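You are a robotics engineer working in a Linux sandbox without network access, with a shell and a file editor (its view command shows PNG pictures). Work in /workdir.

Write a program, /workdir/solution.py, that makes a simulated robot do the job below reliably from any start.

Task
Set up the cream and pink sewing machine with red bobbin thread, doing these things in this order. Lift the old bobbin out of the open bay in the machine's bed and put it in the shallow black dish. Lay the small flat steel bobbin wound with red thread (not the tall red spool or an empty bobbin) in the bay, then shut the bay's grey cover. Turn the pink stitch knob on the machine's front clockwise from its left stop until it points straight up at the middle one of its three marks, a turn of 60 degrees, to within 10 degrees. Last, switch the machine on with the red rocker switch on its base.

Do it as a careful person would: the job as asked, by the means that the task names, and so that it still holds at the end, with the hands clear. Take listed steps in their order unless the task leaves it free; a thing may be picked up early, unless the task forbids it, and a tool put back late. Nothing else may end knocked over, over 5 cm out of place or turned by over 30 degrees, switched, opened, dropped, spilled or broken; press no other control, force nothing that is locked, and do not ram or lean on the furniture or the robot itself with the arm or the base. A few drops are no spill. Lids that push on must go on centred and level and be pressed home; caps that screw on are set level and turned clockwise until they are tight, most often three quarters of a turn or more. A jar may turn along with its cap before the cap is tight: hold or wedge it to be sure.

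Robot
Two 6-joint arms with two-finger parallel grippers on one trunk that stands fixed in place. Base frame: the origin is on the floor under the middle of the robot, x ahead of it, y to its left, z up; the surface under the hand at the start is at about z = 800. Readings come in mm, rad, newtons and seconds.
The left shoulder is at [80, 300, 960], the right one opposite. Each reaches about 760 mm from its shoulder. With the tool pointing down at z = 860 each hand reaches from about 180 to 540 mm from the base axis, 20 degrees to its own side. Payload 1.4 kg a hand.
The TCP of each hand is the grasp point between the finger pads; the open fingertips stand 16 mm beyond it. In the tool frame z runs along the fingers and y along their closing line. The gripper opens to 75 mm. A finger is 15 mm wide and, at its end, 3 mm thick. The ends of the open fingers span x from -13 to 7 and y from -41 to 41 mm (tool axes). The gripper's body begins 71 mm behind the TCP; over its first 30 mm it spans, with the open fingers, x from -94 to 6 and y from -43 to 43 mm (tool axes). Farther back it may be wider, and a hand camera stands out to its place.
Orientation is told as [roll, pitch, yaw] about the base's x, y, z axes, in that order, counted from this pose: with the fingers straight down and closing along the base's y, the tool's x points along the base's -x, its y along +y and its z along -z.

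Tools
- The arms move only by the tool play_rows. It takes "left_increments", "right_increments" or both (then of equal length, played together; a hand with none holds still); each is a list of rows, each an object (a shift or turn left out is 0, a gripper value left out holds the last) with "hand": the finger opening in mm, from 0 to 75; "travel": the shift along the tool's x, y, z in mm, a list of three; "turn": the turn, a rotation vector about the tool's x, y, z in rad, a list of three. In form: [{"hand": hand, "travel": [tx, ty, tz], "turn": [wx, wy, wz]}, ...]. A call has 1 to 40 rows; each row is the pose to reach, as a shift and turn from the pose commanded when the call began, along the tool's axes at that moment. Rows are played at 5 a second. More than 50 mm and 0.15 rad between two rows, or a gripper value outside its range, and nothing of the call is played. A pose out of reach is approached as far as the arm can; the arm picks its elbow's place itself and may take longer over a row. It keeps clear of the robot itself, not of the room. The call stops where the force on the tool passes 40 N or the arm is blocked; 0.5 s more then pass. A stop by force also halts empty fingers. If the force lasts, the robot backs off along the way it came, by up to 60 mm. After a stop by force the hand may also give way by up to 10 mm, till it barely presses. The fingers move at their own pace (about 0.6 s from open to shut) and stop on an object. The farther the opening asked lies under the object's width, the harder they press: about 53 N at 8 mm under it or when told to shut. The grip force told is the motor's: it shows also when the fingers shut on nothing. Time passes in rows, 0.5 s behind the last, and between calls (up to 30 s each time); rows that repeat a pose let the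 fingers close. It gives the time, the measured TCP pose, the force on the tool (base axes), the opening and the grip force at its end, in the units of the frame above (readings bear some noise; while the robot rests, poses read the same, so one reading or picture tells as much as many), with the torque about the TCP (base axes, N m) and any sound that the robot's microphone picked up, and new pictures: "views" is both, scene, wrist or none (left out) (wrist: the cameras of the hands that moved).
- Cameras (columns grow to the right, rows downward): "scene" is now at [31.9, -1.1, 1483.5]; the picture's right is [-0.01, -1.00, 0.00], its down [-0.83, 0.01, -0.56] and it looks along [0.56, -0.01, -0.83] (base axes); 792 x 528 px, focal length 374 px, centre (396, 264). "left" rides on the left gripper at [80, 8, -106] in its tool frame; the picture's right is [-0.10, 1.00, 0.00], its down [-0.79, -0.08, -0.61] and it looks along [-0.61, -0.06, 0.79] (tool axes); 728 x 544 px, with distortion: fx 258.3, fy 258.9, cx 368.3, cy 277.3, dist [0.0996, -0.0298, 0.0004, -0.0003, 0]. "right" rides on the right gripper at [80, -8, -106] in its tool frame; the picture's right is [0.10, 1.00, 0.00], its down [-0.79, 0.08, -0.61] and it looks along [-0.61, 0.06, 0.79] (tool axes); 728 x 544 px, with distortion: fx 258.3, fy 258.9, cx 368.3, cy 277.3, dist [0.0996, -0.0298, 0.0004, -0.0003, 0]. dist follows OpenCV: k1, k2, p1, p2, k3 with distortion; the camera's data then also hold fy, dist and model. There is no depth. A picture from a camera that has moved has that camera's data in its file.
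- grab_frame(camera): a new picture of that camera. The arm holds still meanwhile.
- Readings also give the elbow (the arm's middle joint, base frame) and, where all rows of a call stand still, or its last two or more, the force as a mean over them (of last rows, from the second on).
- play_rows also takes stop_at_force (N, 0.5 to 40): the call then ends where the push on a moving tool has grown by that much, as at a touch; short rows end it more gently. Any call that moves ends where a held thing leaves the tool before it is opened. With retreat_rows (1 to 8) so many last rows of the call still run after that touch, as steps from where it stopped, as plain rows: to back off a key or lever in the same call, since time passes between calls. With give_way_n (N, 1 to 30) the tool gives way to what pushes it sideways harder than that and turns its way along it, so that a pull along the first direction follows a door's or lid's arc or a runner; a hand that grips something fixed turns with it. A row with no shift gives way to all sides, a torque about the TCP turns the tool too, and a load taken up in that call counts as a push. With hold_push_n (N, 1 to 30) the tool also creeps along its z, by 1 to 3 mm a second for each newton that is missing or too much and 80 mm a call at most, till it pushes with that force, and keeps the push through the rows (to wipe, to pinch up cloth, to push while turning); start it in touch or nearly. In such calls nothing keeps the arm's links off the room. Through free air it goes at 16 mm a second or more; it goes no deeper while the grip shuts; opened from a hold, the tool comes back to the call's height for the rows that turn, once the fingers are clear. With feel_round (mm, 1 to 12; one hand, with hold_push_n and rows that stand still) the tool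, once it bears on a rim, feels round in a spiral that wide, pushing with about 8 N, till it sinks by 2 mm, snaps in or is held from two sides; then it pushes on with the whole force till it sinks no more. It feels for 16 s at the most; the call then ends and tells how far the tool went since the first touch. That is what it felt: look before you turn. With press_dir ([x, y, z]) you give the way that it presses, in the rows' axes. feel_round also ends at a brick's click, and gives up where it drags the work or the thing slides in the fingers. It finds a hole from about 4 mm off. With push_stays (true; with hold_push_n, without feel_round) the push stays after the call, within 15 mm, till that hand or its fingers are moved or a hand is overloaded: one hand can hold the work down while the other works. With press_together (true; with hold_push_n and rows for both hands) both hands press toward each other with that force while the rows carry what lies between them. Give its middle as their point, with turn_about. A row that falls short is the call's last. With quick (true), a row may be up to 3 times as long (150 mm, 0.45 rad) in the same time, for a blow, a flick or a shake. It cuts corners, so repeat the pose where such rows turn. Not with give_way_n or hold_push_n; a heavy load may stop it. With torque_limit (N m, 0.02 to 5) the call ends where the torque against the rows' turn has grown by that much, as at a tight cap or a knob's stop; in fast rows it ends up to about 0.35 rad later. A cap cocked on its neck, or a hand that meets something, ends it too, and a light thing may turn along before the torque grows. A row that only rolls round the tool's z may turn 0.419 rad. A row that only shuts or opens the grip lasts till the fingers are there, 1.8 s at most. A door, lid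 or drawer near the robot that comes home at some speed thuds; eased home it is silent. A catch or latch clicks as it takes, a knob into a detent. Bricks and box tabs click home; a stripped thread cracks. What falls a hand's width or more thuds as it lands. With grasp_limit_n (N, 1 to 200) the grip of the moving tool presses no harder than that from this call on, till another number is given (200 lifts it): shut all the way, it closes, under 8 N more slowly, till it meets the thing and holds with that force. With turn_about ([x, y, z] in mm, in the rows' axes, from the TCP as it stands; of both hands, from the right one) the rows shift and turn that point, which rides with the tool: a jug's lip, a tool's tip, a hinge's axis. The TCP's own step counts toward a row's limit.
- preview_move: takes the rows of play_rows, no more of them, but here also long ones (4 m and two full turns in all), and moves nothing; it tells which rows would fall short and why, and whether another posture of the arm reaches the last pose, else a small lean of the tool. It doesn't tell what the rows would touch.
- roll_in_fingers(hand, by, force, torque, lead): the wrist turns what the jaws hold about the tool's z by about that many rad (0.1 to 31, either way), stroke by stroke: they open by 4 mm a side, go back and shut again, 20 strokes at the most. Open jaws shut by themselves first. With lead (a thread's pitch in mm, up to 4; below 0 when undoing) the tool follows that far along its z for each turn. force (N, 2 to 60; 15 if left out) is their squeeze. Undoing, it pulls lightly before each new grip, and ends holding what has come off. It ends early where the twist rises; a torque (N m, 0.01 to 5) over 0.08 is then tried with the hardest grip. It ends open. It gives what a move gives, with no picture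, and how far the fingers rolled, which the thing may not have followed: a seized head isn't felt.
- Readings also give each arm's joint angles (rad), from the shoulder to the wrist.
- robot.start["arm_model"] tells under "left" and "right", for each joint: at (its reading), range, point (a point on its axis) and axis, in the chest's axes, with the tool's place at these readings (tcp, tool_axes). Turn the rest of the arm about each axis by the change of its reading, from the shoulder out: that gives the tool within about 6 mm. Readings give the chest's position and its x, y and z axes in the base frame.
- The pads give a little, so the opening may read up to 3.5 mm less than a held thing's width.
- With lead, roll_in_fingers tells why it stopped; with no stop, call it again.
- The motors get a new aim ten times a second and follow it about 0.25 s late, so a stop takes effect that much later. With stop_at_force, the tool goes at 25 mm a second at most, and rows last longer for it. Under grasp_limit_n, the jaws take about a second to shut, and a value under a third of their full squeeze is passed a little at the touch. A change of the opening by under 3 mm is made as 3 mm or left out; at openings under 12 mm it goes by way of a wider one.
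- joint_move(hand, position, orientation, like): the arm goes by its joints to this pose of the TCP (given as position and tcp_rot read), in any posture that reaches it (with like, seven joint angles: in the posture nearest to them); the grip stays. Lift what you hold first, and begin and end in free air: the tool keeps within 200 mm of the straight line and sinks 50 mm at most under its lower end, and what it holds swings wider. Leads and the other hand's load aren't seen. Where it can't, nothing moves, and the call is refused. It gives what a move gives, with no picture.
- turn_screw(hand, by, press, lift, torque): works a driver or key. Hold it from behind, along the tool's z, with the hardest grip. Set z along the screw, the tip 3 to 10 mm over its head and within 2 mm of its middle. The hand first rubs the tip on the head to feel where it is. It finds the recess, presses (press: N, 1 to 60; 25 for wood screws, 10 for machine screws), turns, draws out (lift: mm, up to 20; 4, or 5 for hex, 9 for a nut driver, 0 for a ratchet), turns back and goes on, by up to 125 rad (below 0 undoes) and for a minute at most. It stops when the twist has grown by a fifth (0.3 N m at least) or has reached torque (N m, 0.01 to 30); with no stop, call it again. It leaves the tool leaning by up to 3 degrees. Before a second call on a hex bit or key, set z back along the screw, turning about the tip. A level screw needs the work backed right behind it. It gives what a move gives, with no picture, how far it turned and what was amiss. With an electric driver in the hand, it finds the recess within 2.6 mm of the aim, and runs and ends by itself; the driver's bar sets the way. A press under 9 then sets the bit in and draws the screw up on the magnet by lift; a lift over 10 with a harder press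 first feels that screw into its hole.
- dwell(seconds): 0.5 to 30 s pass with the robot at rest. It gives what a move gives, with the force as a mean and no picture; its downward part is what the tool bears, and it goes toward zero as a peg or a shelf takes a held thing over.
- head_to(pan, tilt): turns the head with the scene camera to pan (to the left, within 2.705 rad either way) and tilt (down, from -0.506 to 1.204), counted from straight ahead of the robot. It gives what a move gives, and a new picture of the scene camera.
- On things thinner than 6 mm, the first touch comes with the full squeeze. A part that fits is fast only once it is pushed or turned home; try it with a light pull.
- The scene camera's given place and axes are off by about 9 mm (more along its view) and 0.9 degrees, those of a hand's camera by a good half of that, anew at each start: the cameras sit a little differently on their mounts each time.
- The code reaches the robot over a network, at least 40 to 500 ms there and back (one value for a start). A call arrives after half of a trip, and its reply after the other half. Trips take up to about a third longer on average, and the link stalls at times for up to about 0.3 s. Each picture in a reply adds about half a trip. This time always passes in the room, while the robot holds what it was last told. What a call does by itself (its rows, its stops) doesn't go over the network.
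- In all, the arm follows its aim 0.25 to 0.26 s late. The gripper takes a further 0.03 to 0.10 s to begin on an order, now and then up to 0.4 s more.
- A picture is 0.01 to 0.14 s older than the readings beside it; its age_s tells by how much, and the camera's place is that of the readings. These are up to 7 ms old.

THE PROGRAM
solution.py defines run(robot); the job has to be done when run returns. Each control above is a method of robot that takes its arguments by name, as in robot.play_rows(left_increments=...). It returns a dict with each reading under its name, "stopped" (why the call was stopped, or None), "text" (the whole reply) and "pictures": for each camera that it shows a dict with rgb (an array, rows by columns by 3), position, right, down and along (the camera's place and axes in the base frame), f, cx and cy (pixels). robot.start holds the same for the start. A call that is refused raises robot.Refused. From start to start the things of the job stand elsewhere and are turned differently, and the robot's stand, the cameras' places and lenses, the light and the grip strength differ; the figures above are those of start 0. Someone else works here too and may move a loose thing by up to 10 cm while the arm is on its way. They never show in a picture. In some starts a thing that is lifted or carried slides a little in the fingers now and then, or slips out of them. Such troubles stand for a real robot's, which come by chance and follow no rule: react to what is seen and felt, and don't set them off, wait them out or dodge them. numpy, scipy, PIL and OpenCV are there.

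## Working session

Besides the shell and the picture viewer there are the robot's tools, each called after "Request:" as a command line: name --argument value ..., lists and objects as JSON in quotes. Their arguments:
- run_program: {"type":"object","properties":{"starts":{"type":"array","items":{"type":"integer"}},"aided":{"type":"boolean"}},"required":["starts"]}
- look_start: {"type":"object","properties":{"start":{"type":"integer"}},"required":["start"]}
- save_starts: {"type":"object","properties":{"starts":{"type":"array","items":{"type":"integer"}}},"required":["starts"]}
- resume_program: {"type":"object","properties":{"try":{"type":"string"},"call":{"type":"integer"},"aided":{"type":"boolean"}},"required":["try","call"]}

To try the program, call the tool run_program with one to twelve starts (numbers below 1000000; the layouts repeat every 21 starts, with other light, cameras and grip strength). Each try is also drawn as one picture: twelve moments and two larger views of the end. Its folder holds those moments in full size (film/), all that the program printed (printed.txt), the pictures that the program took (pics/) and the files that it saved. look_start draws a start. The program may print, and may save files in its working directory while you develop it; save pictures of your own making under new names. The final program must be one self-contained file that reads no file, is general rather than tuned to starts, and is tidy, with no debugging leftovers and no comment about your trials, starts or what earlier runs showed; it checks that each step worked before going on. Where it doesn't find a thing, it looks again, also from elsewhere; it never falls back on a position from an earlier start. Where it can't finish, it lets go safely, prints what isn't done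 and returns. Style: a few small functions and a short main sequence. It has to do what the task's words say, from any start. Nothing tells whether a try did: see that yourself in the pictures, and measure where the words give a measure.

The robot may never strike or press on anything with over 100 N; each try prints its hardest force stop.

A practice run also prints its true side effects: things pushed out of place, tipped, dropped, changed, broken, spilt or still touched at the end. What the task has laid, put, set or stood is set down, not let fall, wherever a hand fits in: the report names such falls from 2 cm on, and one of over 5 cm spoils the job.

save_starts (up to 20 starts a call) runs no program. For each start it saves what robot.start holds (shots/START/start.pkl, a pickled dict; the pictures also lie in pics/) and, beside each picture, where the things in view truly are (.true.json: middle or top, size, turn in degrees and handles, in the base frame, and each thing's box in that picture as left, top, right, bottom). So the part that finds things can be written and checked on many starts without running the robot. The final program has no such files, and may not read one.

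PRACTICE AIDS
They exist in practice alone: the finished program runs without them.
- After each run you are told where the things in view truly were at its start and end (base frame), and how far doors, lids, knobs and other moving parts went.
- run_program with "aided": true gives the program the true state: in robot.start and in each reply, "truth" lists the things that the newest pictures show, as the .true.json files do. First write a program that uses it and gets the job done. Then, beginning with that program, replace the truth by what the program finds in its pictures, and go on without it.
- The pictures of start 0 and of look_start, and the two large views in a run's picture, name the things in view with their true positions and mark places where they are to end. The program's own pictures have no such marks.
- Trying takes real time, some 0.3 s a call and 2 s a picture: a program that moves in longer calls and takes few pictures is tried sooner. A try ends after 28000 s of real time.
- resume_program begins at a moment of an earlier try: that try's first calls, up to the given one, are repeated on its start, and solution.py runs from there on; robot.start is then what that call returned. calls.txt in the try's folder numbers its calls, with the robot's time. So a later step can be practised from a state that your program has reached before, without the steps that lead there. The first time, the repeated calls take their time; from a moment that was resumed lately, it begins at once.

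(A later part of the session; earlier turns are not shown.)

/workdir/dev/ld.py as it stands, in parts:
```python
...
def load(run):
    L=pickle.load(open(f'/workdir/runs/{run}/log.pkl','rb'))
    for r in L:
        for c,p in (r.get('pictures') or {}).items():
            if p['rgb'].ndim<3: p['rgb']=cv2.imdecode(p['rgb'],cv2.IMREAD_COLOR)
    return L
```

```bash
cd /workdir; sed -n 400,900p dev/core.py; cat dev/wrap.py
```

```text
        return carry(self.pose, TIP)

    def command_for(self, target):
        return self.home @ target @ inv(self.error)

    def rows(self, commands, **hand):
        shifts = [untwist(inv(self.command) @ command) for command in commands]
        return {self.side + "_increments": [{"travel": x[:3].tolist(), "turn": x[3:].tolist(), **hand} for x in shifts]}

    def reaches(self, targets):
        return "short" not in self.robot.preview_move(**self.rows(map(self.command_for, targets)))["text"]

    def play(self, commands, hand=None, **options):
        reply = self.robot.play_rows(**self.rows(commands, **({} if hand is None else {"hand": hand})), **options)
        self.take(reply)
        self.command = self.read if reply["stopped"] or "out of reach" in reply["text"] else commands[-1]
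        if self.holding and self.gap < 9:
            self.holding = False
            raise Trouble("the bobbin slipped out of the fingers")
        return reply

    def glide(self, command, **options):
        """Go straight to a commanded pose, easing in and out."""
        x = untwist(inv(self.command) @ command)
        count = int(min(37, np.ceil(max(norm(x[:3]) / 19, norm(x[3:]) / 0.085, 0.1))))
        t = np.minimum(np.arange(1, count + 3) / count, 1)
        t -= 0.3 * np.sin(2 * np.pi * t) / (2 * np.pi)
        return self.play([self.command @ twist(x * share) for share in t], **options)

    def go(self, target, **options):
        """Move to a tool pose; the joints' friction leaves the tool up to a centimetre off it."""
        return self.glide(self.command_for(target), **options)

    def nudge(self, target):
        """Move the command on by what the tool lacks of a pose, to work against that friction."""
        return self.glide(self.command @ inv(self.read) @ self.command_for(target))

    def settle(self, target, within=(1.2, 1.2, 1.5)):
        for _ in range(8):
            if np.all(abs(carry(target, TIP) - self.tip) < within):
                break
            self.nudge(target)

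    def creep(self, target, step=6.0):
        """Go to a pose in short steps, each of which makes up for the last one's miss."""
        way = carry(target, TIP) - self.tip
        way *= abs(way) > 0.4 * norm(way)
        for left in np.linspace(1, 0, int(norm(way) / step) + 2)[1:]:
            self.nudge(shifted(target, *-left * way))

    def grip(self, gap, force=200):
        self.play([self.command] * 2, hand=gap, grasp_limit_n=force)

    def picture(self):
        return self.play([self.command], views="wrist")["pictures"][self.side]

    def calibrate(self):
        """Find how the camera sits on the hand, from the open fingers in its picture."""
        view, outline = View(self.picture(), self.mount), finger_outline(self.gap)
        _, share = fit_camera(view, lambda eye: outline, self.mount, np.eye(4),
                              np.array([3, 3, 5.5, .005, .005, .005]), tries=6)
        if share > 0.7:
            self.mount = view.camera
        return share > 0.7

    def look(self, strict=True):
        """Take a picture and correct the tool's pose by the machine's outline in it."""
        view = View(self.picture(), self.mount)
        for side in (1, -1):
            view.hide((FINGER_HULL + [0, self.gap / 2, 0]) * [1, side, 1])
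        view.hide(grid([9, -90], [-44, 44], [-57, -110]))
        near, far = np.array([4, 4, 4, .015, .015, .015]), np.array([14, 14, 14, .05, .05, .05])
        for spread, wide, tries in [(near, 10, 10), (far, 20, 40)][not self.located:]:
            x, share = fit_camera(view, machine_outline, self.pose, self.mount, spread, wide, tries)
            if share > 0.62:
                self.error, self.located = self.error @ twist(x), True
                return view
        if strict:
            raise Trouble("the hand camera could not make out the machine")
        view.camera = self.pose @ self.mount
        return view

    def back_off(self):
        """Rise clear of the bay and the things on the bench, then draw back from the machine."""
        if self.tip[2] < 875:
            self.creep(shifted(self.pose, z=878 - self.tip[2]), 6 if self.tip[0] > -25 else 40)
        if self.tip[0] > -60:
            self.nudge(shifted(self.pose, x=-70 - self.tip[0]))


# ---------------------------------------------------------------- the job

def get_ready(robot, left, right):
    """Lift the hands out of the head camera's way; find the machine, and return the dish."""
    for arm, y in [(right, -430), (left, 330)]:
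        for lean, z in [(42, 930), (60, 980), (25, 960)]:
            arm.go(aim([340, y, z], lean), hand=75)
            if arm.calibrate():
                break
    for pan, tilt in [(0.05, 0.9), (0.35, 0.8), (-0.3, 0.8), (0.05, 0.6)]:
        picture = robot.head_to(pan=pan, tilt=tilt)["pictures"]["scene"]
        view = View(picture, camera_pose(picture))
        home = fit_machine(view)
        if home is not None:
            for arm in (left, right):
                arm.home = home
                view.hide(carry(arm.pose, grid([-100, 110], [-60, 60], [-200, 20])))
            return find_dish(view)
    raise Trouble("the sewing machine was not found")


def in_bay(spot):
    return spot[2] > 830


def pose_over(arm, spot):
    """A pose with the fingertips on this spot, leaning so that the arm has room to spare."""
    attitudes = [(lean, 0) for lean in range(38, 57, 3)] if in_bay(spot) else (
        [(38, 0), (38, -20), (42, -40)] + [(lean, 0) for lean in range(33, 0, -5)])
    for spare in (1, 0.3):
        for lean, yaw in attitudes:
            target = aim(spot, lean, yaw)
            if arm.reaches([shifted(target, z=50), shifted(target, 25 * spare, -10 * spare, 35),
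                            shifted(target, -15 * spare)]):
                return target
    raise Trouble("the arm does not reach the place")


def look_in_bay(arm):
    over_bay = pose_over(arm, BAY)
    if not arm.located or arm.tip[0] < -100:
        arm.go(shifted(over_bay, x=-100, z=100), hand=34)
        arm.look()
    arm.go(shifted(over_bay, x=-30, z=100), hand=34)
    return find_in_bay(arm.look())


def search(arm, find):
    """Look for a thing on the bench from one place after another."""
    for x, y, lean, yaw in [(-190, 0, 40, 0), (-240, 70, 25, -45), (-240, -100, 25, -45),
                            (-150, -170, 40, -20), (-240, 240, 25, -45), (-150, 150, 40, 0)]:
        arm.go(aim([x, y, 900], lean, yaw))
        if (spot := find(arm.look(strict=False))) is not None:
            return spot
    raise Trouble("a bobbin or the dish was not found")


def hover(arm, find, spot=None):
    """Come down over a loose thing, finding it anew from each height in case it is moved.
    Returns the pose that has the fingertips on it."""
    for _ in range(4):
        spot = search(arm, find) if spot is None else spot
        target = pose_over(arm, spot)
        for move, rise in [(arm.go, 65), (arm.nudge, 30)]:
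            move(shifted(target, z=rise))
            before, spot = spot, find(arm.look(strict=False))
            if spot is None or norm(spot - before) > 20:
                break
            target = shifted(target, *spot - carry(target, TIP))
        else:
            return target
        arm.go(shifted(target, x=-10, z=85))
        spot = find(arm.look(strict=False))
    raise Trouble("a bobbin or the dish was lost from sight")


def enter_bay(arm, spot):
    target = pose_over(arm, np.clip(spot, BAY - [4, 4, 0], BAY + [6, 4, 0]) + [1, 0, 1.5])
    arm.go(shifted(target, x=-45, z=48))
    arm.look()
    arm.nudge(shifted(target, z=36))
    for _ in range(2):
        arm.look()
        arm.settle(shifted(target, z=30), within=(1.5, 1.2, 7))
    arm.creep(target)
    arm.settle(target, within=(4, 4, 2.5))


def pinch_bobbin(arm):
    arm.grip(0, force=20)
    if not 16 < arm.gap < 23:
        arm.grip(33)
        raise Trouble("the fingers missed the bobbin")
    arm.holding = True


def pick_from_bay(arm, foot):
    enter_bay(arm, foot)
    pinch_bobbin(arm)
    arm.back_off()


def pick_from_bench(arm, red):
    arm.grip(45)
    target = hover(arm, lambda view: find_on_bench(view, red))
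    target = shifted(target, x=min(0, -42 - carry(target, TIP)[0]), z=1)
    arm.settle(shifted(target, z=25), within=(2, 2, 8))
    arm.creep(target)
    arm.settle(target, within=(4, 6, 2))
    pinch_bobbin(arm)
    arm.go(shifted(arm.pose, x=-8, z=50))


def let_go(arm):
    arm.holding = False
    arm.grip(33)
    arm.back_off()


def set_down(arm, target):
    arm.creep(shifted(target, z=2), step=8)
    arm.settle(shifted(target, z=2), within=(15, 15, 3))
    let_go(arm)


def lies_in_dish(view):
    foot, dish = find_on_bench(view, red=False), find_dish(view)
    return None if foot is None or dish is None else norm(foot - dish) < 45


def stow_old_bobbin(arm, dish):
    if not arm.holding:
        if (foot := look_in_bay(arm)) is not None:
            pick_from_bay(arm, foot)
        elif search(arm, lies_in_dish):
            return
        else:
            pick_from_bench(arm, red=False)
    set_down(arm, hover(arm, find_dish, dish))
    if not lies_in_dish(arm.look(strict=False)):
        raise Trouble("the old bobbin is not in the dish")


def fit_red_bobbin(arm):
    if not arm.holding:
        if arm.tip[0] > -100 and look_in_bay(arm) is not None:
            return
        pick_from_bench(arm, red=True)
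    arm.go(shifted(pose_over(arm, BAY), x=-70, z=25))
    enter_bay(arm, BAY)
    let_go(arm)
    if look_in_bay(arm) is None:
        raise Trouble("the red bobbin does not lie in the bay")


def look_at_cover(arm):
    arm.go(aim([-50, 0, 945], 48), hand=50)
    return cover_angle(arm.look())


def pull_cover(arm, angle):
    """Take the upright cover by the sides of its tab and swing it more than half shut."""
    def on_tab(angle):
        return aim(HINGE + [54, 0, 1.5] @ cover_axes(angle), 65, at=(2, 0, 9.5))

    arm.go(shifted(on_tab(angle), x=-35), hand=34)
    for _ in range(2):
        arm.look()
        arm.settle(shifted(on_tab(angle), x=-22), within=(3, 2, 2.5))
    arm.grip(68)
    arm.creep(on_tab(angle))
    arm.settle(on_tab(angle), within=(2, 3, 1.5))
    arm.grip(0, force=10)
    if arm.gap > 30:
        for part in range(angle - 8, 25, -8):
            arm.nudge(on_tab(part))
        arm.glide(arm.read)
    arm.grip(68)
    arm.nudge(shifted(arm.pose, x=-35, z=10))
    arm.go(shifted(arm.pose, z=45))


def press_cover(arm):
    """Press the half-shut cover home with the fingertips."""
    target = aim([-8, 0, 862], 55)
    arm.go(shifted(target, z=62), hand=0)
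    arm.creep(target, step=7)
    arm.settle(target, within=(9, 9, 3))
    arm.nudge(shifted(target, z=-6))
    arm.go(shifted(target, z=45))


def shut_cover(arm):
    angle = look_at_cover(arm)
    if angle > 50:
        pull_cover(arm, angle)
    press_cover(arm)
    if look_at_cover(arm) > 2:
        raise Trouble("the cover is not shut")


def turn_knob(arm):
    def on_knob(x, roll):
        return aim([x, *KNOB[1:]], 90, roll=roll, at=(0, 0, 16))

    def look_at_knob():
        arm.go(on_knob(-35, 0), hand=56)
        return knob_angle(arm.look())

    arm.go(aim([-130, -200, 980], 60), hand=30)
    arm.look()
    angle = look_at_knob()
    arm.go(on_knob(-12, angle), hand=30)
    for _ in range(2):
        arm.look()
        arm.settle(on_knob(-2, angle), within=(3, 1.2, 1.5))
    arm.creep(on_knob(17, angle))
    arm.grip(0, force=15)
    if arm.gap > 4:
        arm.glide(arm.command @ twist([0, 0, 0, 0, 0, np.radians(-angle)]))
    arm.grip(56)
    arm.creep(on_knob(0, 0))
    if abs(look_at_knob()) > 6:
        raise Trouble("the knob does not point straight up")


def switch_on(arm):
    target = aim(ROCKER, 45, at=(-7.7, 0, 15.7))
    arm.go(shifted(target, x=-60, z=60), hand=0)
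    arm.look()
    arm.go(shifted(target, x=-25))
    for _ in range(2):
        arm.look()
        arm.settle(shifted(target, x=-14), within=(3, 1.5, 2))
    arm.creep(shifted(target, x=-4))
    for _ in range(8):                         # aimed upward too, as the wrist gives way downward
        if "click" in arm.nudge(shifted(target, x=2, z=3))["text"]:
            break
    arm.go(shifted(target, x=-30, z=8))
    arm.go(shifted(target, x=-90, y=-70, z=60))
    if not display_lit(arm.look()):
        raise Trouble("the machine's display stays dark")


def persist(arm, step, *args):
    """Do a step, starting it afresh after trouble."""
    for tries_left in range(5, -1, -1):
        try:
            return step(arm, *args)
        except Trouble as trouble:
            if not tries_left:
                raise
            print("Trying again:", trouble)
            arm.back_off()


def park(arm):
    """Take the hand clear of the machine; a bobbin still in it goes on the bench first."""
    if arm.located:
        arm.back_off()
        if arm.holding:
            arm.go(aim([-110, 60, 850], 38))
            set_down(arm, aim([-110, 60, BENCH], 38))
        arm.go(aim([-200, 250 if arm.side == "left" else -330, 950], 45))


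def run(robot):
    left, right = Arm(robot, "left"), Arm(robot, "right")
    to_do = ["put the old bobbin in the dish", "lay the red bobbin in the bay", "shut the cover",
             "turn the stitch knob", "switch on"]
    try:
        dish = get_ready(robot, left, right)
        for arm, step, *args in [(left, stow_old_bobbin, dish), (left, fit_red_bobbin), (left, shut_cover),
                                 (right, turn_knob), (right, switch_on)]:
            if step is turn_knob:
                park(left)
            persist(arm, step, *args)
            to_do.pop(0)
    except (Trouble, robot.Refused) as trouble:
        print(f"Stopped because {trouble}. Not done: {', '.join(to_do)}.")
        park(left)
    park(right)


# ======== development wrapper
import pickle as _pk
np.set_printoptions(precision=1, suppress=True, linewidth=170)
_LOG = []; _TXT = open('trace.txt', 'w'); _N = [0]
def note(*a): print(' '.join(' '.join(str(x) for x in a).split()).replace('[ ', '['), file=_TXT, flush=True)
def _keep(name, r, **k):
    r = dict(r); r['call'] = name; r['n'] = _N[0]; r.update(k)
    if r.get('pictures'):
        r['pictures'] = {c: {a: (cv2.imencode('.png', b)[1] if a == 'rgb' else b) for a, b in p.items()} for c, p in r['pictures'].items()}
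    _LOG.append(r)
class _Proxy:
    def __init__(s, robot): s._r = robot; s.start = robot.start; s.Refused = robot.Refused; _keep('start', robot.start)
    def __getattr__(s, name):
        def call(**k):
            r = getattr(s._r, name)(**k); _N[0] += 1; _keep(name, r, args=k); return r
        return call
def _truth(r):
    out = []
    for t in r.get('truth') or []:
        if t['name'] in ('fitted bobbin', 'red bobbin'): out.append(f"{t['name'][:3]}{[int(v) for v in t['centre']]}t{t['tilt']}")
        if t['name'] in ('bobbin cover', 'stitch dial'): out.append(f"{t['name'].split()[-1]}={t['now']}")
    return ' '.join(out)
_play, _look, _fit = Arm.play, Arm.look, fit_camera
_SHARE = [0]
def fit_camera(*a, **k):
    r = _fit(*a, **k); _SHARE[0] = r[1]; return r
def _play2(s, commands, *a, **k):
    try: return _play(s, commands, *a, **k)
    finally:
        r = _LOG[-1]
        extra = [l for l in r['text'].split('\n') if not l.startswith(('t:', 'left_', 'right_', 'chest', 'head', 'left joints', 'right joints', 'truth')) and 'out of reach' not in l]
        if 'views' not in k or extra: note(_N[0], s.side[0], r['t'], 'tip', s.tip, 'lag', np.round(commands[-1][:3, 3] - s.read[:3, 3]).astype(int), 'F', np.round(r[s.side + '_wrist_force']).astype(int), 'g', s.gap, r['stopped'] or '', 'SHORT' if 'out of reach' in r['text'] else '', *extra)
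        r.update(pose=s.pose)
def _look2(s, *a, **k):
    before = s.tip
    try: return _look(s, *a, **k)
    finally:
        _LOG[-1].update(pose=s.pose, mount=s.mount, home=s.home, side=s.side, ok=_SHARE[0] > .62, share=_SHARE[0])
        note(_N[0], s.side[0], 'LOOK %.2f' % _SHARE[0], 'tip', s.tip, 'moved', s.tip - before, _truth(_LOG[-1]))
Arm.play, Arm.look = _play2, _look2
def _spy(name, enter=False):
    f = globals()[name]
    def g(*a, **k):
        if enter: note('==', name)
        try: r = f(*a, **k)
        except Trouble as e:
            if enter: note('!! TROUBLE', name, e)
            raise
        if name == 'pose_over': note('  >', name, carry(r, TIP), 'att', Rotation.from_matrix(r[:3, :3] @ np.diag([-1., 1, -1])).as_euler('xyz', degrees=True)[1:])
        elif name == 'fit_machine': note('  >', name, None if r is None else untwist(r), '%.2f' % _SHARE[0])
        elif not enter: note('  >', name, r, '%.2f' % SC.pop() if SC else '')
        return r
    globals()[name] = g
for _n in 'fit_machine find_dish find_on_bench find_in_bay cover_angle knob_angle display_lit pose_over'.split(): _spy(_n)
for _n in 'stow_old_bobbin fit_red_bobbin shut_cover turn_knob switch_on'.split(): _spy(_n, True)
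_run = run
def run(robot):
    try: _run(_Proxy(robot))
    finally: _pk.dump(_LOG, open('log.pkl', 'wb'))
```

```bash
cd /workdir; awk '/== switch_on/{p=1} p' runs/012_start27/trace.txt | cut -c1-190; cat runs/012_start27/printed.txt
```

```text
== switch_on
158 r 260.2 tip [-104.2 -181. 888.5] lag [2 0 -2] F [-3 -1 -1] g 0.0
159 r LOOK 0.97 tip [-100.8 -181.1 892. ] moved [3.3 -0.1 3.5] fit[340, -130, 810]t0 red[543, 41, 849]t0 cover=-0.0 dial=58.2
160 r 263.5 tip [-70.2 -179.3 829.6] lag [2 -1 -3] F [-1 0 1] g 0.0
161 r LOOK 0.92 tip [-70.1 -178.9 828.4] moved [0.2 0.4 -1.3] fit[340, -130, 810]t0 red[543, 41, 849]t0 cover=-0.0 dial=58.2
162 r 266.2 tip [-58.5 -183. 823.7] lag [4 1 0] F [-4 -2 0] g 0.0
163 r 267.7 tip [-53.8 -178.8 828.6] lag [1 0 -2] F [-3 -2 -1] g 0.0
164 r 269.1 tip [-55.2 -179.5 827.8] lag [0 -1 -3] F [-2 -1 1] g 0.0
165 r LOOK 0.88 tip [-54.8 -180. 827.8] moved [0.4 -0.5 -0. ] fit[340, -130, 810]t0 red[543, 41, 849]t0 cover=-0.0 dial=58.2
166 r 271.9 tip [-53.5 -180.1 825.3] lag [2 -1 -1] F [-4 -1 0] g 0.0
167 r 273.3 tip [-45.9 -180.2 827.9] lag [1 -1 -2] F [-3 -2 0] g 0.0
168 r 274.8 tip [-44.8 -180.3 826.1] lag [5 -2 1] F [-5 -3 0] g 0.0
169 r 276.2 tip [-43.2 -182.2 827.2] lag [7 0 4] F [-5 -1 0] g 0.0
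170 r 277.7 tip [-41. -181.2 828.9] lag [7 1 4] F [0 1 1] g 0.0 heard: click
171 r 279.5 tip [-72. -181.7 831.2] lag [-1 1 3] F [4 0 -1] g 0.0
172 r 282.0 tip [-129.5 -248. 887.9] lag [-3 -2 -1] F [3 2 -1] g 0.0
173 r LOOK 0.94 tip [-131.5 -247.5 888.6] moved [-2. 0.6 0.7] fit[340, -130, 810]t0 red[543, 41, 849]t0 cover=-0.0 dial=58.3
> display_lit False 0.80
!! TROUBLE switch_on the machine's display stays dark
== switch_on
174 r 285.5 tip [-104.5 -183.4 888.1] lag [2 3 -1] F [-3 -3 -1] g 0.0
175 r LOOK 0.97 tip [-102.2 -185.4 888.1] moved [2.3 -2. -0. ] fit[340, -130, 810]t0 red[543, 41, 849]t0 cover=-0.0 dial=58.3
176 r 288.8 tip [-71.8 -181.5 828.7] lag [4 1 -2] F [-4 -1 1] g 0.0
177 r LOOK 0.91 tip [-72.7 -179.5 828.3] moved [-0.9 1.9 -0.3] fit[340, -130, 810]t0 red[543, 41, 849]t0 cover=-0.0 dial=58.3
178 r 291.5 tip [-56.8 -180.5 826.5] lag [4 1 -2] F [-4 -1 0] g 0.0
179 r LOOK 0.86 tip [-56.8 -180.3 826.5] moved [0. 0.2 -0. ] fit[340, -130, 810]t0 red[543, 41, 849]t0 cover=-0.0 dial=58.3
180 r 294.2 tip [-51.2 -179.4 826.9] lag [3 0 -2] F [-4 -1 1] g 0.0
181 r 295.7 tip [-45.6 -179.8 826.7] lag [2 0 -2] F [-4 -1 0] g 0.0
182 r 297.1 tip [-41.6 -180. 829.8] lag [3 -1 -2] F [-5 -1 1] g 0.0
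183 r 298.6 tip [-41.8 -180. 829.2] lag [4 -1 -1] F [-3 -1 2] g 0.0
184 r 300.0 tip [-41.8 -180. 829.1] lag [4 -2 -1] F [-3 0 2] g 0.0
185 r 301.5 tip [-41.6 -180.5 828.9] lag [5 -1 0] F [-1 2 1] g 0.0
186 r 302.9 tip [-41.6 -181. 828.3] lag [6 -1 2] F [-1 1 1] g 0.0
187 r 304.4 tip [-41.6 -180.8 828.3] lag [6 -1 3] F [-2 0 -1] g 0.0
188 r 305.8 tip [-41.7 -180.8 827.8] lag [7 0 5] F [-1 0 1] g 0.0
189 r 307.3 tip [-41.7 -180.9 828. ] lag [8 0 7] F [-1 0 0] g 0.0
190 r 309.1 tip [-72.6 -181.4 831. ] lag [0 1 4] F [3 1 -2] g 0.0
191 r 311.6 tip [-130.5 -248.2 887.3] lag [-2 -2 0] F [2 2 0] g 0.0
192 r LOOK 0.94 tip [-131.7 -248.5 888. ] moved [-1.2 -0.2 0.7] fit[340, -130, 810]t0 red[543, 41, 849]t0 cover=-0.0 dial=58.6
> display_lit False 0.80
!! TROUBLE switch_on the machine's display stays dark
== switch_on
193 r 315.1 tip [-103.5 -181.6 887.3] lag [1 1 -1] F [-2 -2 -2] g 0.0
194 r LOOK 0.96 tip [-101.6 -183.6 887.4] moved [1.9 -2.1 0. ] fit[340, -130, 810]t0 red[543, 41, 849]t0 cover=-0.0 dial=58.6
195 r 318.4 tip [-71.5 -181.5 829. ] lag [4 1 -2] F [-4 -1 1] g 0.0
196 r LOOK 0.91 tip [-72.3 -179.3 828.4] moved [-0.8 2.2 -0.6] fit[340, -130, 810]t0 red[543, 41, 849]t0 cover=-0.0 dial=58.6
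197 r 321.1 tip [-55.9 -181.1 826.8] lag [3 2 -2] F [-4 -1 2] g 0.0
198 r LOOK 0.88 tip [-55.3 -181.3 826.4] moved [0.5 -0.2 -0.4] fit[340, -130, 810]t0 red[543, 41, 849]t0 cover=-0.0 dial=58.6
199 r 323.9 tip [-49.5 -179. 828.3] lag [1 0 -4] F [-3 -1 1] g 0.0
200 r 325.3 tip [-46.7 -179.4 826.4] lag [1 0 -3] F [-4 -2 0] g 0.0
201 r 326.8 tip [-41.5 -180. 829. ] lag [2 -1 -3] F [-2 0 0] g 0.0
202 r 328.2 tip [-41.5 -180.2 829. ] lag [2 -1 -2] F [-3 0 1] g 0.0
203 r 329.7 tip [-41.1 -180.6 830. ] lag [3 -1 -2] F [-4 -1 0] g 0.0
204 r 331.1 tip [-41.2 -180.1 830. ] lag [3 -1 -3] F [-3 -1 0] g 0.0
205 r 332.6 tip [-41.2 -180.3 829.6] lag [3 -1 -2] F [-1 1 3] g 0.0
206 r 334.0 tip [-41.2 -180.4 829.6] lag [3 -1 -2] F [-2 0 1] g 0.0
207 r 335.5 tip [-41.1 -180.7 828.8] lag [4 -1 -1] F [0 0 2] g 0.0
208 r 336.9 tip [-41.2 -180.5 828.8] lag [4 -1 0] F [-1 1 2] g 0.0
209 r 338.6 tip [-72.5 -180.9 831.4] lag [-1 1 3] F [4 2 -1] g 0.0
210 r 341.0 tip [-129.1 -249.2 887.2] lag [-4 -1 0] F [3 2 0] g 0.0
211 r LOOK 0.94 tip [-130.5 -249. 887.8] moved [-1.4 0.2 0.6] fit[340, -130, 810]t0 red[543, 41, 849]t0 cover=-0.0 dial=58.8
> display_lit True 0.93
212 r 344.9 tip [-199.6 -330.1 949.5] lag [0 0 0] F [0 1 -1] g 0.0
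Trying again: the machine's display stays dark
Trying again: the machine's display stays dark
```

```bash
cd /workdir; grep -n -B8 -A8 'TROUBLE' runs/012_start30/trace.txt | cut -c1-170; echo; awk '/== fit_red/{p=1} /== shut_cover/{p=0} p' runs/012_start28/trace.txt | cut -c1-170 | head -50
```

```text
136-124 l 215.0 tip [-51.5 4.2 936.7] lag [1 -4 8] F [0 0 -3] g 49.6
137-125 l LOOK 0.74 tip [-50.5 4.7 938.5] moved [1. 0.5 1.7] fit[340, -132, 810]t0 red[541, 41, 849]t0 cover=-0.0 dial=0.0
138-> cover_angle 0 0.49
139-126 l 218.5 tip [-68.4 1.8 940.4] lag [0 -1 6] F [3 -3 0] g 49.6
140-127 l 222.9 tip [-197. 249.1 952.8] lag [-3 1 -3] F [2 -1 1] g 49.6
141-== turn_knob
142-128 r 227.3 tip [-132. -202.2 976.5] lag [2 2 3] F [-3 -3 -2] g 30.4
143-129 r LOOK 0.49 tip [-132. -202.1 976.6] moved [0. 0.1 0.1] fit[340, -132, 810]t0 red[541, 41, 849]t0 cover=-0.0 dial=0.0
144:!! TROUBLE turn_knob the hand camera could not make out the machine
145-== turn_knob
146-130 r 230.8 tip [-131.9 -202. 976.8] lag [2 2 3] F [-2 -2 0] g 30.4
147-131 r LOOK 0.95 tip [-118.9 -218.7 955.5] moved [13. -16.7 -21.3] fit[340, -132, 810]t0 red[541, 41, 849]t0 cover=-0.0 dial=0.0
148-132 r 235.4 tip [-36.7 -151.8 983.7] lag [2 2 -1] F [-2 -3 2] g 56.4
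149-133 r LOOK 0.91 tip [-35. -146.9 967.1] moved [1.7 4.9 -16.6] fit[340, -132, 810]t0 red[541, 41, 849]t0 cover=-0.0 dial=0.0
150-> knob_angle -59
151-134 r 240.8 tip [-12. -157.9 988.5] lag [0 2 -2] F [-2 -1 1] g 30.4
152-135 r LOOK 0.73 tip [-8.9 -137.4 973.3] moved [3.1 20.5 -15.2] fit[340, -132, 810]t0 red[541, 41, 849]t0 cover=-0.0 dial=0.0

== fit_red_bobbin
49 l 63.1 tip [-201.8 -176.7 882.3] lag [0 -1 9] F [2 -3 0] g 44.4
50 l 66.1 tip [-192.4 -0.2 896.3] lag [2 1 4] F [0 -3 1] g 44.4
51 l LOOK 0.91 tip [-193.8 -6.9 902.4] moved [-1.4 -6.7 6.1] fit[342, -182, 810]t0 red[405, 51, 806]t0 cover=100.0 dial=0.0
> find_on_bench [-134.8 61.8 799.1] 0.59
> pose_over [-134.8 61.8 799.1] att [-38. 0.]
53 l 69.4 tip [-135.2 63. 863.5] lag [0 -1 1] F [1 -3 1] g 44.4
54 l LOOK 0.85 tip [-137.1 61.7 863.3] moved [-1.9 -1.3 -0.3] fit[342, -182, 810]t0 red[405, 51, 806]t0 cover=100.0 dial=0.0
> find_on_bench [-135.6 61.9 798.6] 0.55
55 l 71.8 tip [-134. 59.2 834. ] lag [-1 1 -5] F [-1 0 2] g 44.4
56 l LOOK 0.87 tip [-133.9 59.4 833.4] moved [0.1 0.3 -0.7] fit[342, -182, 810]t0 red[405, 51, 806]t0 cover=100.0 dial=0.0
> find_on_bench [-136.1 61.8 798. ] 0.81
57 l 74.0 tip [-135.3 60.4 824. ] lag [-2 3 -5] F [-1 0 1] g 44.4
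58 l 75.1 tip [-136.6 61.9 819.8] lag [-2 3 -5] F [0 0 1] g 44.4
59 l 76.3 tip [-136.8 61.6 813. ] lag [-1 3 -4] F [0 0 2] g 44.4
60 l 77.5 tip [-136.6 61.9 808. ] lag [0 3 -4] F [-2 1 2] g 44.4
61 l 78.6 tip [-136.3 61.8 805.8] lag [0 3 -5] F [-1 0 2] g 44.4
62 l 79.8 tip [-135.1 60.5 799.7] lag [-1 4 -6] F [-1 -1 1] g 44.4
63 l 82.6 tip [-133.2 61.5 800.1] lag [-3 3 -6] F [0 1 3] g 19.4
64 l 84.1 tip [-142.9 63.9 842.8] lag [1 -2 7] F [2 -1 -2] g 19.4
> pose_over [0. 0. 843.] att [-38. 0.]
66 l 86.4 tip [-70.8 0.4 870.9] lag [1 -1 -3] F [-4 4 0] g 19.4
> pose_over [1. 0. 844.5] att [-38. 0.]
68 l 88.3 tip [-44.4 -0.2 896. ] lag [1 0 -3] F [3 -3 1] g 18.3
69 l LOOK 0.72 tip [-42.8 -0.3 895.6] moved [1.6 -0.1 -0.4] fit[342, -182, 810]t0 red[492, -10, 900]t0 cover=100.0 dial=0.0
70 l 90.8 tip [-1. -1.2 882.5] lag [3 1 -5] F [-6 5 -2] g 18.3
71 l LOOK 0.72 tip [-0.4 -0.7 881.5] moved [0.6 0.5 -1. ] fit[342, -182, 810]t0 red[534, -11, 886]t1 cover=100.0 dial=0.0
72 l 92.9 tip [0.9 -1.2 872.3] lag [2 2 -3] F [-6 4 -1] g 18.3
73 l LOOK 0.76 tip [1.2 -1.1 872.5] moved [0.3 0.1 0.2] fit[342, -182, 810]t0 red[536, -11, 877]t0 cover=100.0 dial=0.0
74 l 95.0 tip [0.4 0.5 864.2] lag [3 2 -1] F [3 -3 1] g 18.3
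75 l 96.2 tip [0.8 0.9 862. ] lag [3 1 -1] F [1 -1 2] g 18.3
76 l 97.3 tip [2. 1.1 854. ] lag [2 0 0] F [2 -2 1] g 18.3
77 l 98.5 tip [1.5 0.3 850.3] lag [2 0 0] F [2 -1 1] g 18.3
78 l 99.7 tip [3.1 -0.9 850.6] lag [0 1 -6] F [1 -2 2] g 18.3
79 l 100.8 tip [2.2 -0.3 844.2] lag [-1 1 -6] F [1 -2 1] g 18.3
80 l 102.0 tip [1.8 -0. 842.9] lag [-1 1 -4] F [2 -3 3] g 33.1
81 l 103.1 tip [1.7 0.3 843.2] lag [-1 0 1] F [-2 1 -1] g 33.3
82 l 104.3 tip [1.1 0.6 853.8] lag [0 0 2] F [-4 2 -1] g 33.3
83 l 105.5 tip [1.5 0.9 857.3] lag [0 -1 5] F [-2 2 -1] g 33.3
84 l 106.8 tip [1.3 -0.5 860.6] lag [0 0 11] F [4 -3 -1] g 33.3
85 l 107.9 tip [0.2 1. 869.9] lag [1 -1 13] F [0 1 -2] g 33.3
86 l 109.1 tip [2.1 -0.3 879.4] lag [1 -1 12] F [3 -2 -1] g 33.3
87 l 110.9 tip [-68.7 -0.5 883.3] lag [0 -1 6] F [5 -4 1] g 33.3
> pose_over [0. 0. 843.] att [-38. 0.]
89 l 112.7 tip [-32.1 0.6 946.9] lag [3 -1 -4] F [-7 4 -3] g 33.3
90 l LOOK 0.70 tip [-32.7 -1.1 948.2] moved [-0.6 -1.7 1.4] fit[342, -182, 810]t0 red[537, -9, 849]t0 cover=100.0 dial=0.0
> find_in_bay [-3.5 1.5 843. ] 0.81
```

```bash
cd /workdir; awk '/== turn_knob/{p=1} p' runs/012_start30/trace.txt | cut -c1-130; echo; for d in runs/01[0-2]*; do echo $d; awk '/== turn_knob/{p=1} /== switch_on/{p=0} p' $d/trace.txt | grep LOOK | sed 's/ fit.*//' | head -7; done
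```

```text
== turn_knob
128 r 227.3 tip [-132. -202.2 976.5] lag [2 2 3] F [-3 -3 -2] g 30.4
129 r LOOK 0.49 tip [-132. -202.1 976.6] moved [0. 0.1 0.1] fit[340, -132, 810]t0 red[541, 41, 849]t0 cover=-0.0 dial=0.0
!! TROUBLE turn_knob the hand camera could not make out the machine
== turn_knob
130 r 230.8 tip [-131.9 -202. 976.8] lag [2 2 3] F [-2 -2 0] g 30.4
131 r LOOK 0.95 tip [-118.9 -218.7 955.5] moved [13. -16.7 -21.3] fit[340, -132, 810]t0 red[541, 41, 849]t0 cover=-0.0 dial=0.0
132 r 235.4 tip [-36.7 -151.8 983.7] lag [2 2 -1] F [-2 -3 2] g 56.4
133 r LOOK 0.91 tip [-35. -146.9 967.1] moved [1.7 4.9 -16.6] fit[340, -132, 810]t0 red[541, 41, 849]t0 cover=-0.0 dial=0.0
> knob_angle -59
134 r 240.8 tip [-12. -157.9 988.5] lag [0 2 -2] F [-2 -1 1] g 30.4
135 r LOOK 0.73 tip [-8.9 -137.4 973.3] moved [3.1 20.5 -15.2] fit[340, -132, 810]t0 red[541, 41, 849]t0 cover=-0.0 dial=0.0
136 r 244.6 tip [-3.8 -151.5 981.7] lag [2 -2 2] F [-2 -1 -2] g 30.4
137 r 246.3 tip [-2.1 -156.5 984.3] lag [2 -2 4] F [-1 -1 -1] g 30.4
138 r 247.9 tip [-1.2 -157. 984.7] lag [1 -1 6] F [0 0 -2] g 30.4
139 r 249.5 tip [-1.1 -156.3 985.9] lag [0 -1 7] F [1 2 -2] g 30.4
140 r LOOK 0.71 tip [-1.4 -151.2 985.5] moved [-0.3 5.1 -0.5] fit[340, -132, 810]t0 red[541, 41, 849]t0 cover=-0.0 dial=0.0
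141 r 252.7 tip [-1.6 -153.9 990.1] lag [-1 -3 3] F [3 2 -2] g 30.4
142 r 254.3 tip [-2.3 -156. 986.7] lag [0 -2 3] F [2 3 -1] g 30.4
143 r 255.9 tip [-0.4 -159.2 986.8] lag [3 1 2] F [-2 -1 -1] g 30.4
144 r 257.5 tip [7.7 -155.8 993.7] lag [3 1 -4] F [-4 -3 2] g 30.4
145 r 259.1 tip [11.9 -156. 984.4] lag [3 1 -2] F [-4 -2 2] g 30.4
146 r 260.7 tip [16.4 -155.8 987.2] lag [4 1 -3] F [-3 -2 1] g 30.4
147 r 263.7 tip [17.4 -155.9 986.3] lag [3 1 -2] F [-2 -2 0] g 6.9
148 r 267.7 tip [19.7 -127.2 996.2] lag [1 0 -8] F [-2 1 1] g 7.0 heard: click
149 r 269.5 tip [20. -124.9 996. ] lag [0 -1 -7] F [-1 1 2] g 56.1
150 r 271.1 tip [15.3 -132.6 973.6] lag [1 2 1] F [-2 -2 1] g 56.1
151 r 272.8 tip [15.1 -132.7 977.7] lag [-1 1 6] F [3 1 -2] g 56.1
152 r 274.4 tip [10.6 -136. 983.6] lag [-2 0 6] F [3 1 -2] g 56.1
153 r 276.0 tip [5.4 -140.4 985.2] lag [-1 -2 4] F [2 1 0] g 56.1
154 r 277.5 tip [2.9 -145.2 982.9] lag [0 -2 4] F [3 3 -1] g 56.1
155 r 279.1 tip [0.9 -149. 984.2] lag [-1 -4 3] F [3 3 -1] g 56.1
156 r 281.1 tip [-32. -149.3 977.5] lag [-3 -1 5] F [3 1 -1] g 56.1
157 r LOOK 0.93 tip [-34.8 -175.3 966.5] moved [-2.8 -26. -11. ] fit[340, -132, 810]t0 red[541, 41, 849]t0 cover=-0.0 dial=59.8
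> knob_angle 2
== switch_on
158 r 286.0 tip [-104.1 -180.3 887.2] lag [2 0 0] F [-3 -1 -1] g 0.0
159 r LOOK 0.97 tip [-93.8 -186.6 907.3] moved [10.3 -6.3 20.1] fit[340, -132, 810]t0 red[541, 41, 849]t0 cover=-0.0 dial=59.8
160 r 290.0 tip [-66.5 -178.9 832. ] lag [-1 -1 -5] F [0 1 2] g 0.0
161 r LOOK 0.93 tip [-66.5 -179.5 830.4] moved [-0.1 -0.6 -1.6] fit[340, -132, 810]t0 red[541, 41, 849]t0 cover=-0.0 dial=59.8
162 r 293.1 tip [-60.4 -180.5 821.2] lag [2 -1 0] F [-4 -1 1] g 0.0
163 r 294.6 tip [-56.4 -180.5 825.3] lag [2 -1 2] F [-3 -1 0] g 0.0
164 r LOOK 0.86 tip [-56.4 -180.1 824.9] moved [0. 0.4 -0.4] fit[340, -132, 810]t0 red[541, 41, 849]t0 cover=-0.0 dial=59.8
165 r 297.7 tip [-51.2 -179.8 830.4] lag [1 -2 -2] F [-4 -1 0] g 0.0
166 r 299.3 tip [-48.6 -181.9 825.3] lag [3 0 -1] F [-3 -1 1] g 0.0
167 r 300.8 tip [-44.1 -180.6 827.5] lag [6 0 2] F [-4 -1 -1] g 0.0 heard: click
168 r 302.6 tip [-74.6 -183.4 829. ] lag [1 3 5] F [5 1 -2] g 0.0
169 r 305.2 tip [-131.1 -249.5 887.3] lag [-2 -1 -1] F [3 3 -1] g 0.0
170 r LOOK 0.94 tip [-132.4 -247.9 887.7] moved [-1.3 1.6 0.3] fit[340, -132, 810]t0 red[541, 41, 849]t0 cover=-0.0 dial=59.8
> display_lit True 1.00
171 r 309.4 tip [-198.8 -330.5 951.2] lag [-1 0 -1] F [2 2 1] g 0.0

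runs/010_start17
runs/010_start2
142 r LOOK 0.97 tip [-130.5 -201.4 974.1] moved [3.9 0.3 -1.9]
144 r LOOK 0.90 tip [-35.7 -153.4 980.9] moved [0.4 -1.2 -2.5]
146 r LOOK 0.79 tip [-11.3 -156.4 987. ] moved [1.8 1.3 2. ]
149 r LOOK 0.81 tip [-2.9 -153.9 986.9] moved [-0.5 2.3 0. ]
163 r LOOK 0.92 tip [-34.7 -150.7 974.9] moved [-1.4 -0.1 -4.5]
runs/010_start8
runs/011_start15
138 r LOOK 0.94 tip [-149.1 -213. 978.3] moved [-17.7 -9.3 1.3]
140 r LOOK 0.93 tip [-43.9 -148.9 989.9] moved [-6.3 2.4 6.5]
142 r LOOK 0.83 tip [-12.2 -158.5 987.3] moved [-0.4 -1.1 -1.1]
145 r LOOK 0.82 tip [-3.6 -151.6 986.8] moved [-0.9 3.1 0.3]
159 r LOOK 0.93 tip [-30.2 -152.4 977.6] moved [2.1 -3.3 -1.1]
runs/011_start17
runs/011_start4
144 r LOOK 0.93 tip [-139. -200.6 982. ] moved [-7.1 2.4 4.6]
146 r LOOK 0.90 tip [-38.3 -154.4 987.7] moved [-0.2 -3. 3.8]
148 r LOOK 0.86 tip [-13.5 -165.6 986.2] moved [0. -7.2 -0.7]
150 r LOOK 0.86 tip [-3.8 -155.2 986.6] moved [0. 0.9 0.1]
163 r LOOK 0.93 tip [-32. -149.3 986.3] moved [0.8 2.2 6. ]
runs/011_start8
142 r LOOK 0.94 tip [-140.5 -186.1 994.6] moved [-9.8 17.2 15.5]
144 r LOOK 0.94 tip [-41.5 -156.4 990.9] moved [-2.9 -6. 7.5]
146 r LOOK 0.87 tip [-12.4 -171.4 1007.1] moved [0.2 -13.1 17.1]
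148 r LOOK 0.79 tip [-4. -153.7 986.3] moved [-0.5 2.2 0.5]
164 r LOOK 0.94 tip [-32.1 -131.8 973.4] moved [1.4 19. -0.2]
runs/012_start22
134 r LOOK 0.93 tip [-122.6 -213.9 967.8] moved [9.1 -10.9 -10.3]
136 r LOOK 0.93 tip [-37.8 -146.9 969.7] moved [-1.6 4.9 -12.8]
138 r LOOK 0.77 tip [-11.5 -145.2 980.1] moved [0.4 12.3 -9.2]
142 r LOOK 0.76 tip [-2.4 -152.9 985.2] moved [-1.2 3.6 -1.5]
157 r LOOK 0.92 tip [-32. -167.3 969.7] moved [0.9 -16.2 -7.3]
runs/012_start24
132 r LOOK 0.95 tip [-141.3 -225.4 967.1] moved [-8.2 -23.9 -8.6]
134 r LOOK 0.94 tip [-38.7 -151.3 983.5] moved [-2. 1.1 2.2]
136 r LOOK 0.79 tip [-11.3 -159.9 964.7] moved [2.2 -2.2 -21.1]
139 r LOOK 0.78 tip [-1.4 -154.6 986.9] moved [0.1 1.1 -0.2]
155 r LOOK 0.94 tip [-35.2 -167.7 991.7] moved [-1.2 -17.6 12.5]
runs/012_start26
134 r LOOK 0.97 tip [-137.4 -198.7 972.4] moved [-4.1 3.9 -3.9]
136 r LOOK 0.84 tip [-37.7 -151.9 983. ] moved [-0.8 0.2 1.6]
138 r LOOK 0.78 tip [-9.5 -153.9 990.7] moved [3.5 3.9 4.1]
141 r LOOK 0.80 tip [-2.7 -154.5 987.8] moved [-0.9 2.2 0.3]
155 r LOOK 0.90 tip [-35.4 -149.8 971.5] moved [-1.8 -0.4 -7.9]
runs/012_start27
131 r LOOK 0.96 tip [-134.3 -211.8 970.5] moved [-0.9 -9. -5.7]
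133 r LOOK 0.93 tip [-37.1 -151.4 981.2] moved [-0.2 1.1 -2.4]
135 r LOOK 0.77 tip [-11.9 -156.8 976.6] moved [1.5 2.3 -9.3]
141 r LOOK 0.76 tip [-2.9 -154.6 984.4] moved [-1.5 2. -0.7]
157 r LOOK 0.94 tip [-32.3 -161.2 981.6] moved [0.1 -10.4 1.4]
runs/012_start28
142 r LOOK 0.96 tip [-133.1 -205.3 980.3] moved [0.5 -3.9 2.5]
144 r LOOK 0.91 tip [-37.7 -151.7 983.9] moved [-0.9 -0.8 1.4]
146 r LOOK 0.78 tip [-12.7 -163.4 985.9] moved [1.7 -5.4 1. ]
149 r LOOK 0.81 tip [-1.2 -154.6 986.6] moved [-0.2 0.7 0.1]
161 r LOOK 0.92 tip [-35.7 -147.5 981.7] moved [-1.4 3.3 3.2]
runs/012_start30
129 r LOOK 0.49 tip [-132. -202.1 976.6] moved [0. 0.1 0.1]
131 r LOOK 0.95 tip [-118.9 -218.7 955.5] moved [13. -16.7 -21.3]
133 r LOOK 0.91 tip [-35. -146.9 967.1] moved [1.7 4.9 -16.6]
135 r LOOK 0.73 tip [-8.9 -137.4 973.3] moved [3.1 20.5 -15.2]
140 r LOOK 0.71 tip [-1.4 -151.2 985.5] moved [-0.3 5.1 -0.5]
157 r LOOK 0.93 tip [-34.8 -175.3 966.5] moved [-2.8 -26. -11. ]
```

```bash
cd /workdir; cat dev/pm.py dev/views.py dev/ld.py; ls runs/012_start28 runs/012_start28/film
```

```text
import sys,cv2,numpy as np
from ld import load
# pm.py out run cols scale x0,y0,x1,y1 n n n ...  montage of logged pictures by call number (upright)
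out,run,cols,sc=sys.argv[1],sys.argv[2],int(sys.argv[3]),float(sys.argv[4]);x0,y0,x1,y1=map(int,sys.argv[5].split(','))
L={r['n']:r for r in load(run) if r.get('pictures')};ims=[]
ns=[int(n) for n in sys.argv[6:]] or sorted(L)
for n in ns:
    c,p=list(L[n]['pictures'].items())[0];a=p['rgb'][...,::-1]
    if c!='scene': a=a[::-1,::-1]
    a=cv2.resize(cv2.resize(a,(728,544))[y0:y1,x0:x1],None,fx=sc,fy=sc,interpolation=cv2.INTER_CUBIC if sc>1 else cv2.INTER_AREA)
    a=(255*(a/255.)**.8).astype(np.uint8)
    cv2.putText(a,str(n),(3,14),0,.5,(0,255,255));ims.append(a)
while len(ims)%cols: ims.append(ims[0]*0)
cv2.imwrite(out,np.vstack([np.hstack(ims[i:i+cols]) for i in range(0,len(ims),cols)]))
from core import *
from ld import load
np.set_printoptions(precision=1,suppress=True,linewidth=170)
def mkview(r):
    side=r['side'];v=View(r['pictures'][side],r['mount']);half=r[side+'_finger_gap']/2
    finger = np.array([[7, 3, 17], [-9, 0, 17], [7, 27, -50], [7, 28, -68], [-90, 28, -68], [-85, -1, -68], [7, -1, -68]])
    for s in (1,-1): v.hide((finger+[0,half,0])*[1,s,1])
    v.hide([[x, y, z] for x in (9, -90) for y in (-44, 44) for z in (-57, -110)])
    v.camera=r['pose']@r['mount'];v.r=r
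    v.truth={t['name']:t for t in r.get('truth') or []}
    return v
def views(run): return {r['n']:mkview(r) for r in load(run) if 'mount' in r}
import pickle,cv2,numpy as np
def load(run):
    L=pickle.load(open(f'/workdir/runs/{run}/log.pkl','rb'))
    for r in L:
        for c,p in (r.get('pictures') or {}).items():
            if p['rgb'].ndim<3: p['rgb']=cv2.imdecode(p['rgb'],cv2.IMREAD_COLOR)
    return L
runs/012_start28:
calls.txt
film
film.png
log.pkl
pics
printed.txt
solution.py
trace.txt

runs/012_start28/film:
00_0s.png
01_14s.png
02_31s.png
03_49s.png
04_67s.png
05_84s.png
06_102s.png
07_122s.png
08_144s.png
09_171s.png
10_205s.png
11_234s.png
```

```bash
cd /workdir/dev; python pm.py a.png 012_start27 2 0.8 0,0,728,544 159 173 157 211; python pm.py b.png 012_start28 3 0.6 0,0,728,544 51 54 56 69 90 ; python - <<'E'
from ld import load
L=load('012_start28')
last=None
for r in L:
    for t in r.get('truth') or []:
        if 'panel' in t['name']:
            c=[round(v) for v in t['centre']]
            if c!=last: print(r['n'],t)
            last=c
import pickle
print(L[0]['arm_model']['right'])
E
```

```text
0 {'name': 'worn knee panel', 'centre': [352.0, 153.0, 801.0], 'corners': [[276.0, 96.0, 801.0], [411.0, 71.0, 801.0], [431.0, 208.0, 801.0], [296.0, 232.0, 801.0]], 'top_z': 804.0, 'own_corners': [[411.0, 71.0, 801.0], [431.0, 208.0, 801.0], [296.0, 232.0, 801.0], [276.0, 96.0, 801.0]], 'lies_open': 1.0}
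0 {'name': 'skirt hem panel', 'centre': [621.0, 331.0, 800.0], 'corners': [[502.0, 383.0, 801.0], [507.0, 264.0, 801.0], [744.0, 275.0, 801.0], [738.0, 394.0, 801.0]], 'top_z': 801.0, 'own_corners': [[744.0, 275.0, 801.0], [738.0, 394.0, 801.0], [502.0, 383.0, 801.0], [507.0, 264.0, 801.0]], 'lies_open': 1.0}
1 {'name': 'worn knee panel', 'centre': [352.0, 153.0, 801.0], 'corners': [[276.0, 96.0, 801.0], [411.0, 71.0, 801.0], [431.0, 208.0, 801.0], [296.0, 232.0, 801.0]], 'top_z': 804.0, 'own_corners': [[411.0, 71.0, 801.0], [431.0, 208.0, 801.0], [296.0, 232.0, 801.0], [276.0, 96.0, 801.0]], 'lies_open': 1.0}
1 {'name': 'skirt hem panel', 'centre': [621.0, 331.0, 800.0], 'corners': [[502.0, 383.0, 801.0], [507.0, 264.0, 801.0], [744.0, 275.0, 801.0], [738.0, 394.0, 801.0]], 'top_z': 801.0, 'own_corners': [[744.0, 275.0, 801.0], [738.0, 394.0, 801.0], [502.0, 383.0, 801.0], [507.0, 264.0, 801.0]], 'lies_open': 1.0}
2 {'name': 'worn knee panel', 'centre': [352.0, 153.0, 801.0], 'corners': [[276.0, 96.0, 801.0], [411.0, 71.0, 801.0], [431.0, 208.0, 801.0], [296.0, 232.0, 801.0]], 'top_z': 804.0, 'own_corners': [[411.0, 71.0, 801.0], [431.0, 208.0, 801.0], [296.0, 232.0, 801.0], [276.0, 96.0, 801.0]], 'lies_open': 1.0}
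2 {'name': 'skirt hem panel', 'centre': [621.0, 331.0, 800.0], 'corners': [[502.0, 383.0, 801.0], [507.0, 264.0, 801.0], [744.0, 275.0, 801.0], [738.0, 394.0, 801.0]], 'top_z': 801.0, 'own_corners': [[744.0, 275.0, 801.0], [738.0, 394.0, 801.0], [502.0, 383.0, 801.0], [507.0, 264.0, 801.0]], 'lies_open': 1.0}
3 {'name': 'worn knee panel', 'centre': [352.0, 153.0, 801.0], 'corners': [[276.0, 96.0, 801.0], [411.0, 71.0, 801.0], [431.0, 208.0, 801.0], [296.0, 232.0, 801.0]], 'top_z': 804.0, 'own_corners': [[411.0, 71.0, 801.0], [431.0, 208.0, 801.0], [296.0, 232.0, 801.0], [276.0, 96.0, 801.0]], 'lies_open': 1.0}
62 {'name': 'worn knee panel', 'centre': [353.0, 152.0, 801.0], 'corners': [[276.0, 95.0, 801.0], [412.0, 71.0, 801.0], [431.0, 208.0, 801.0], [296.0, 232.0, 801.0]], 'top_z': 803.0, 'own_corners': [[412.0, 71.0, 801.0], [431.0, 208.0, 801.0], [296.0, 232.0, 801.0], [276.0, 95.0, 801.0]], 'lies_open': 1.0}
63 {'name': 'worn knee panel', 'centre': [357.0, 144.0, 801.0], 'corners': [[279.0, 89.0, 801.0], [413.0, 60.0, 801.0], [438.0, 196.0, 801.0], [304.0, 225.0, 801.0]], 'top_z': 803.0, 'own_corners': [[413.0, 60.0, 801.0], [438.0, 196.0, 801.0], [304.0, 225.0, 801.0], [279.0, 89.0, 801.0]], 'lies_open': 1.0}
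{'at': [0.00454, 0.46845, 0.0, 1.62769, 1.0458, 1.579, -0.00471], 'range': [[-2.58309, 3.01942], [-1.53589, 2.05949], [0.0, 0.0], [0.03491, 3.05433], [-1.53589, 1.53589], [0.03491, 3.10669], [-2.05949, 2.05949]], 'point': [[60.0, -300.0, -40.9], [80.0, -299.9, 0.0], [80.0, -299.9, 0.0], [199.2, -299.3, 235.6], [441.2, -298.2, 164.6], [480.7, -298.1, 90.6], [441.2, -298.6, 55.3]], 'axis': [[0.0, 0.0, 1.0], [-0.0045, 1.0, 0.0], [0.0, 0.0, 0.0], [-0.0045, 1.0, 0.0], [-0.0045, 1.0, 0.0], [-1.0, -0.0045, 0.0004], [-0.0003, -0.0082, -1.0]], 'slides': [False, False, False, False, False, False, False], 'tcp': [397.2, -300.0, -75.7], 'tool_axes': [[-1.0, -0.0092, 0.0004], [-0.0092, 0.9999, -0.0082], [-0.0003, -0.0082, -1.0]]}
```

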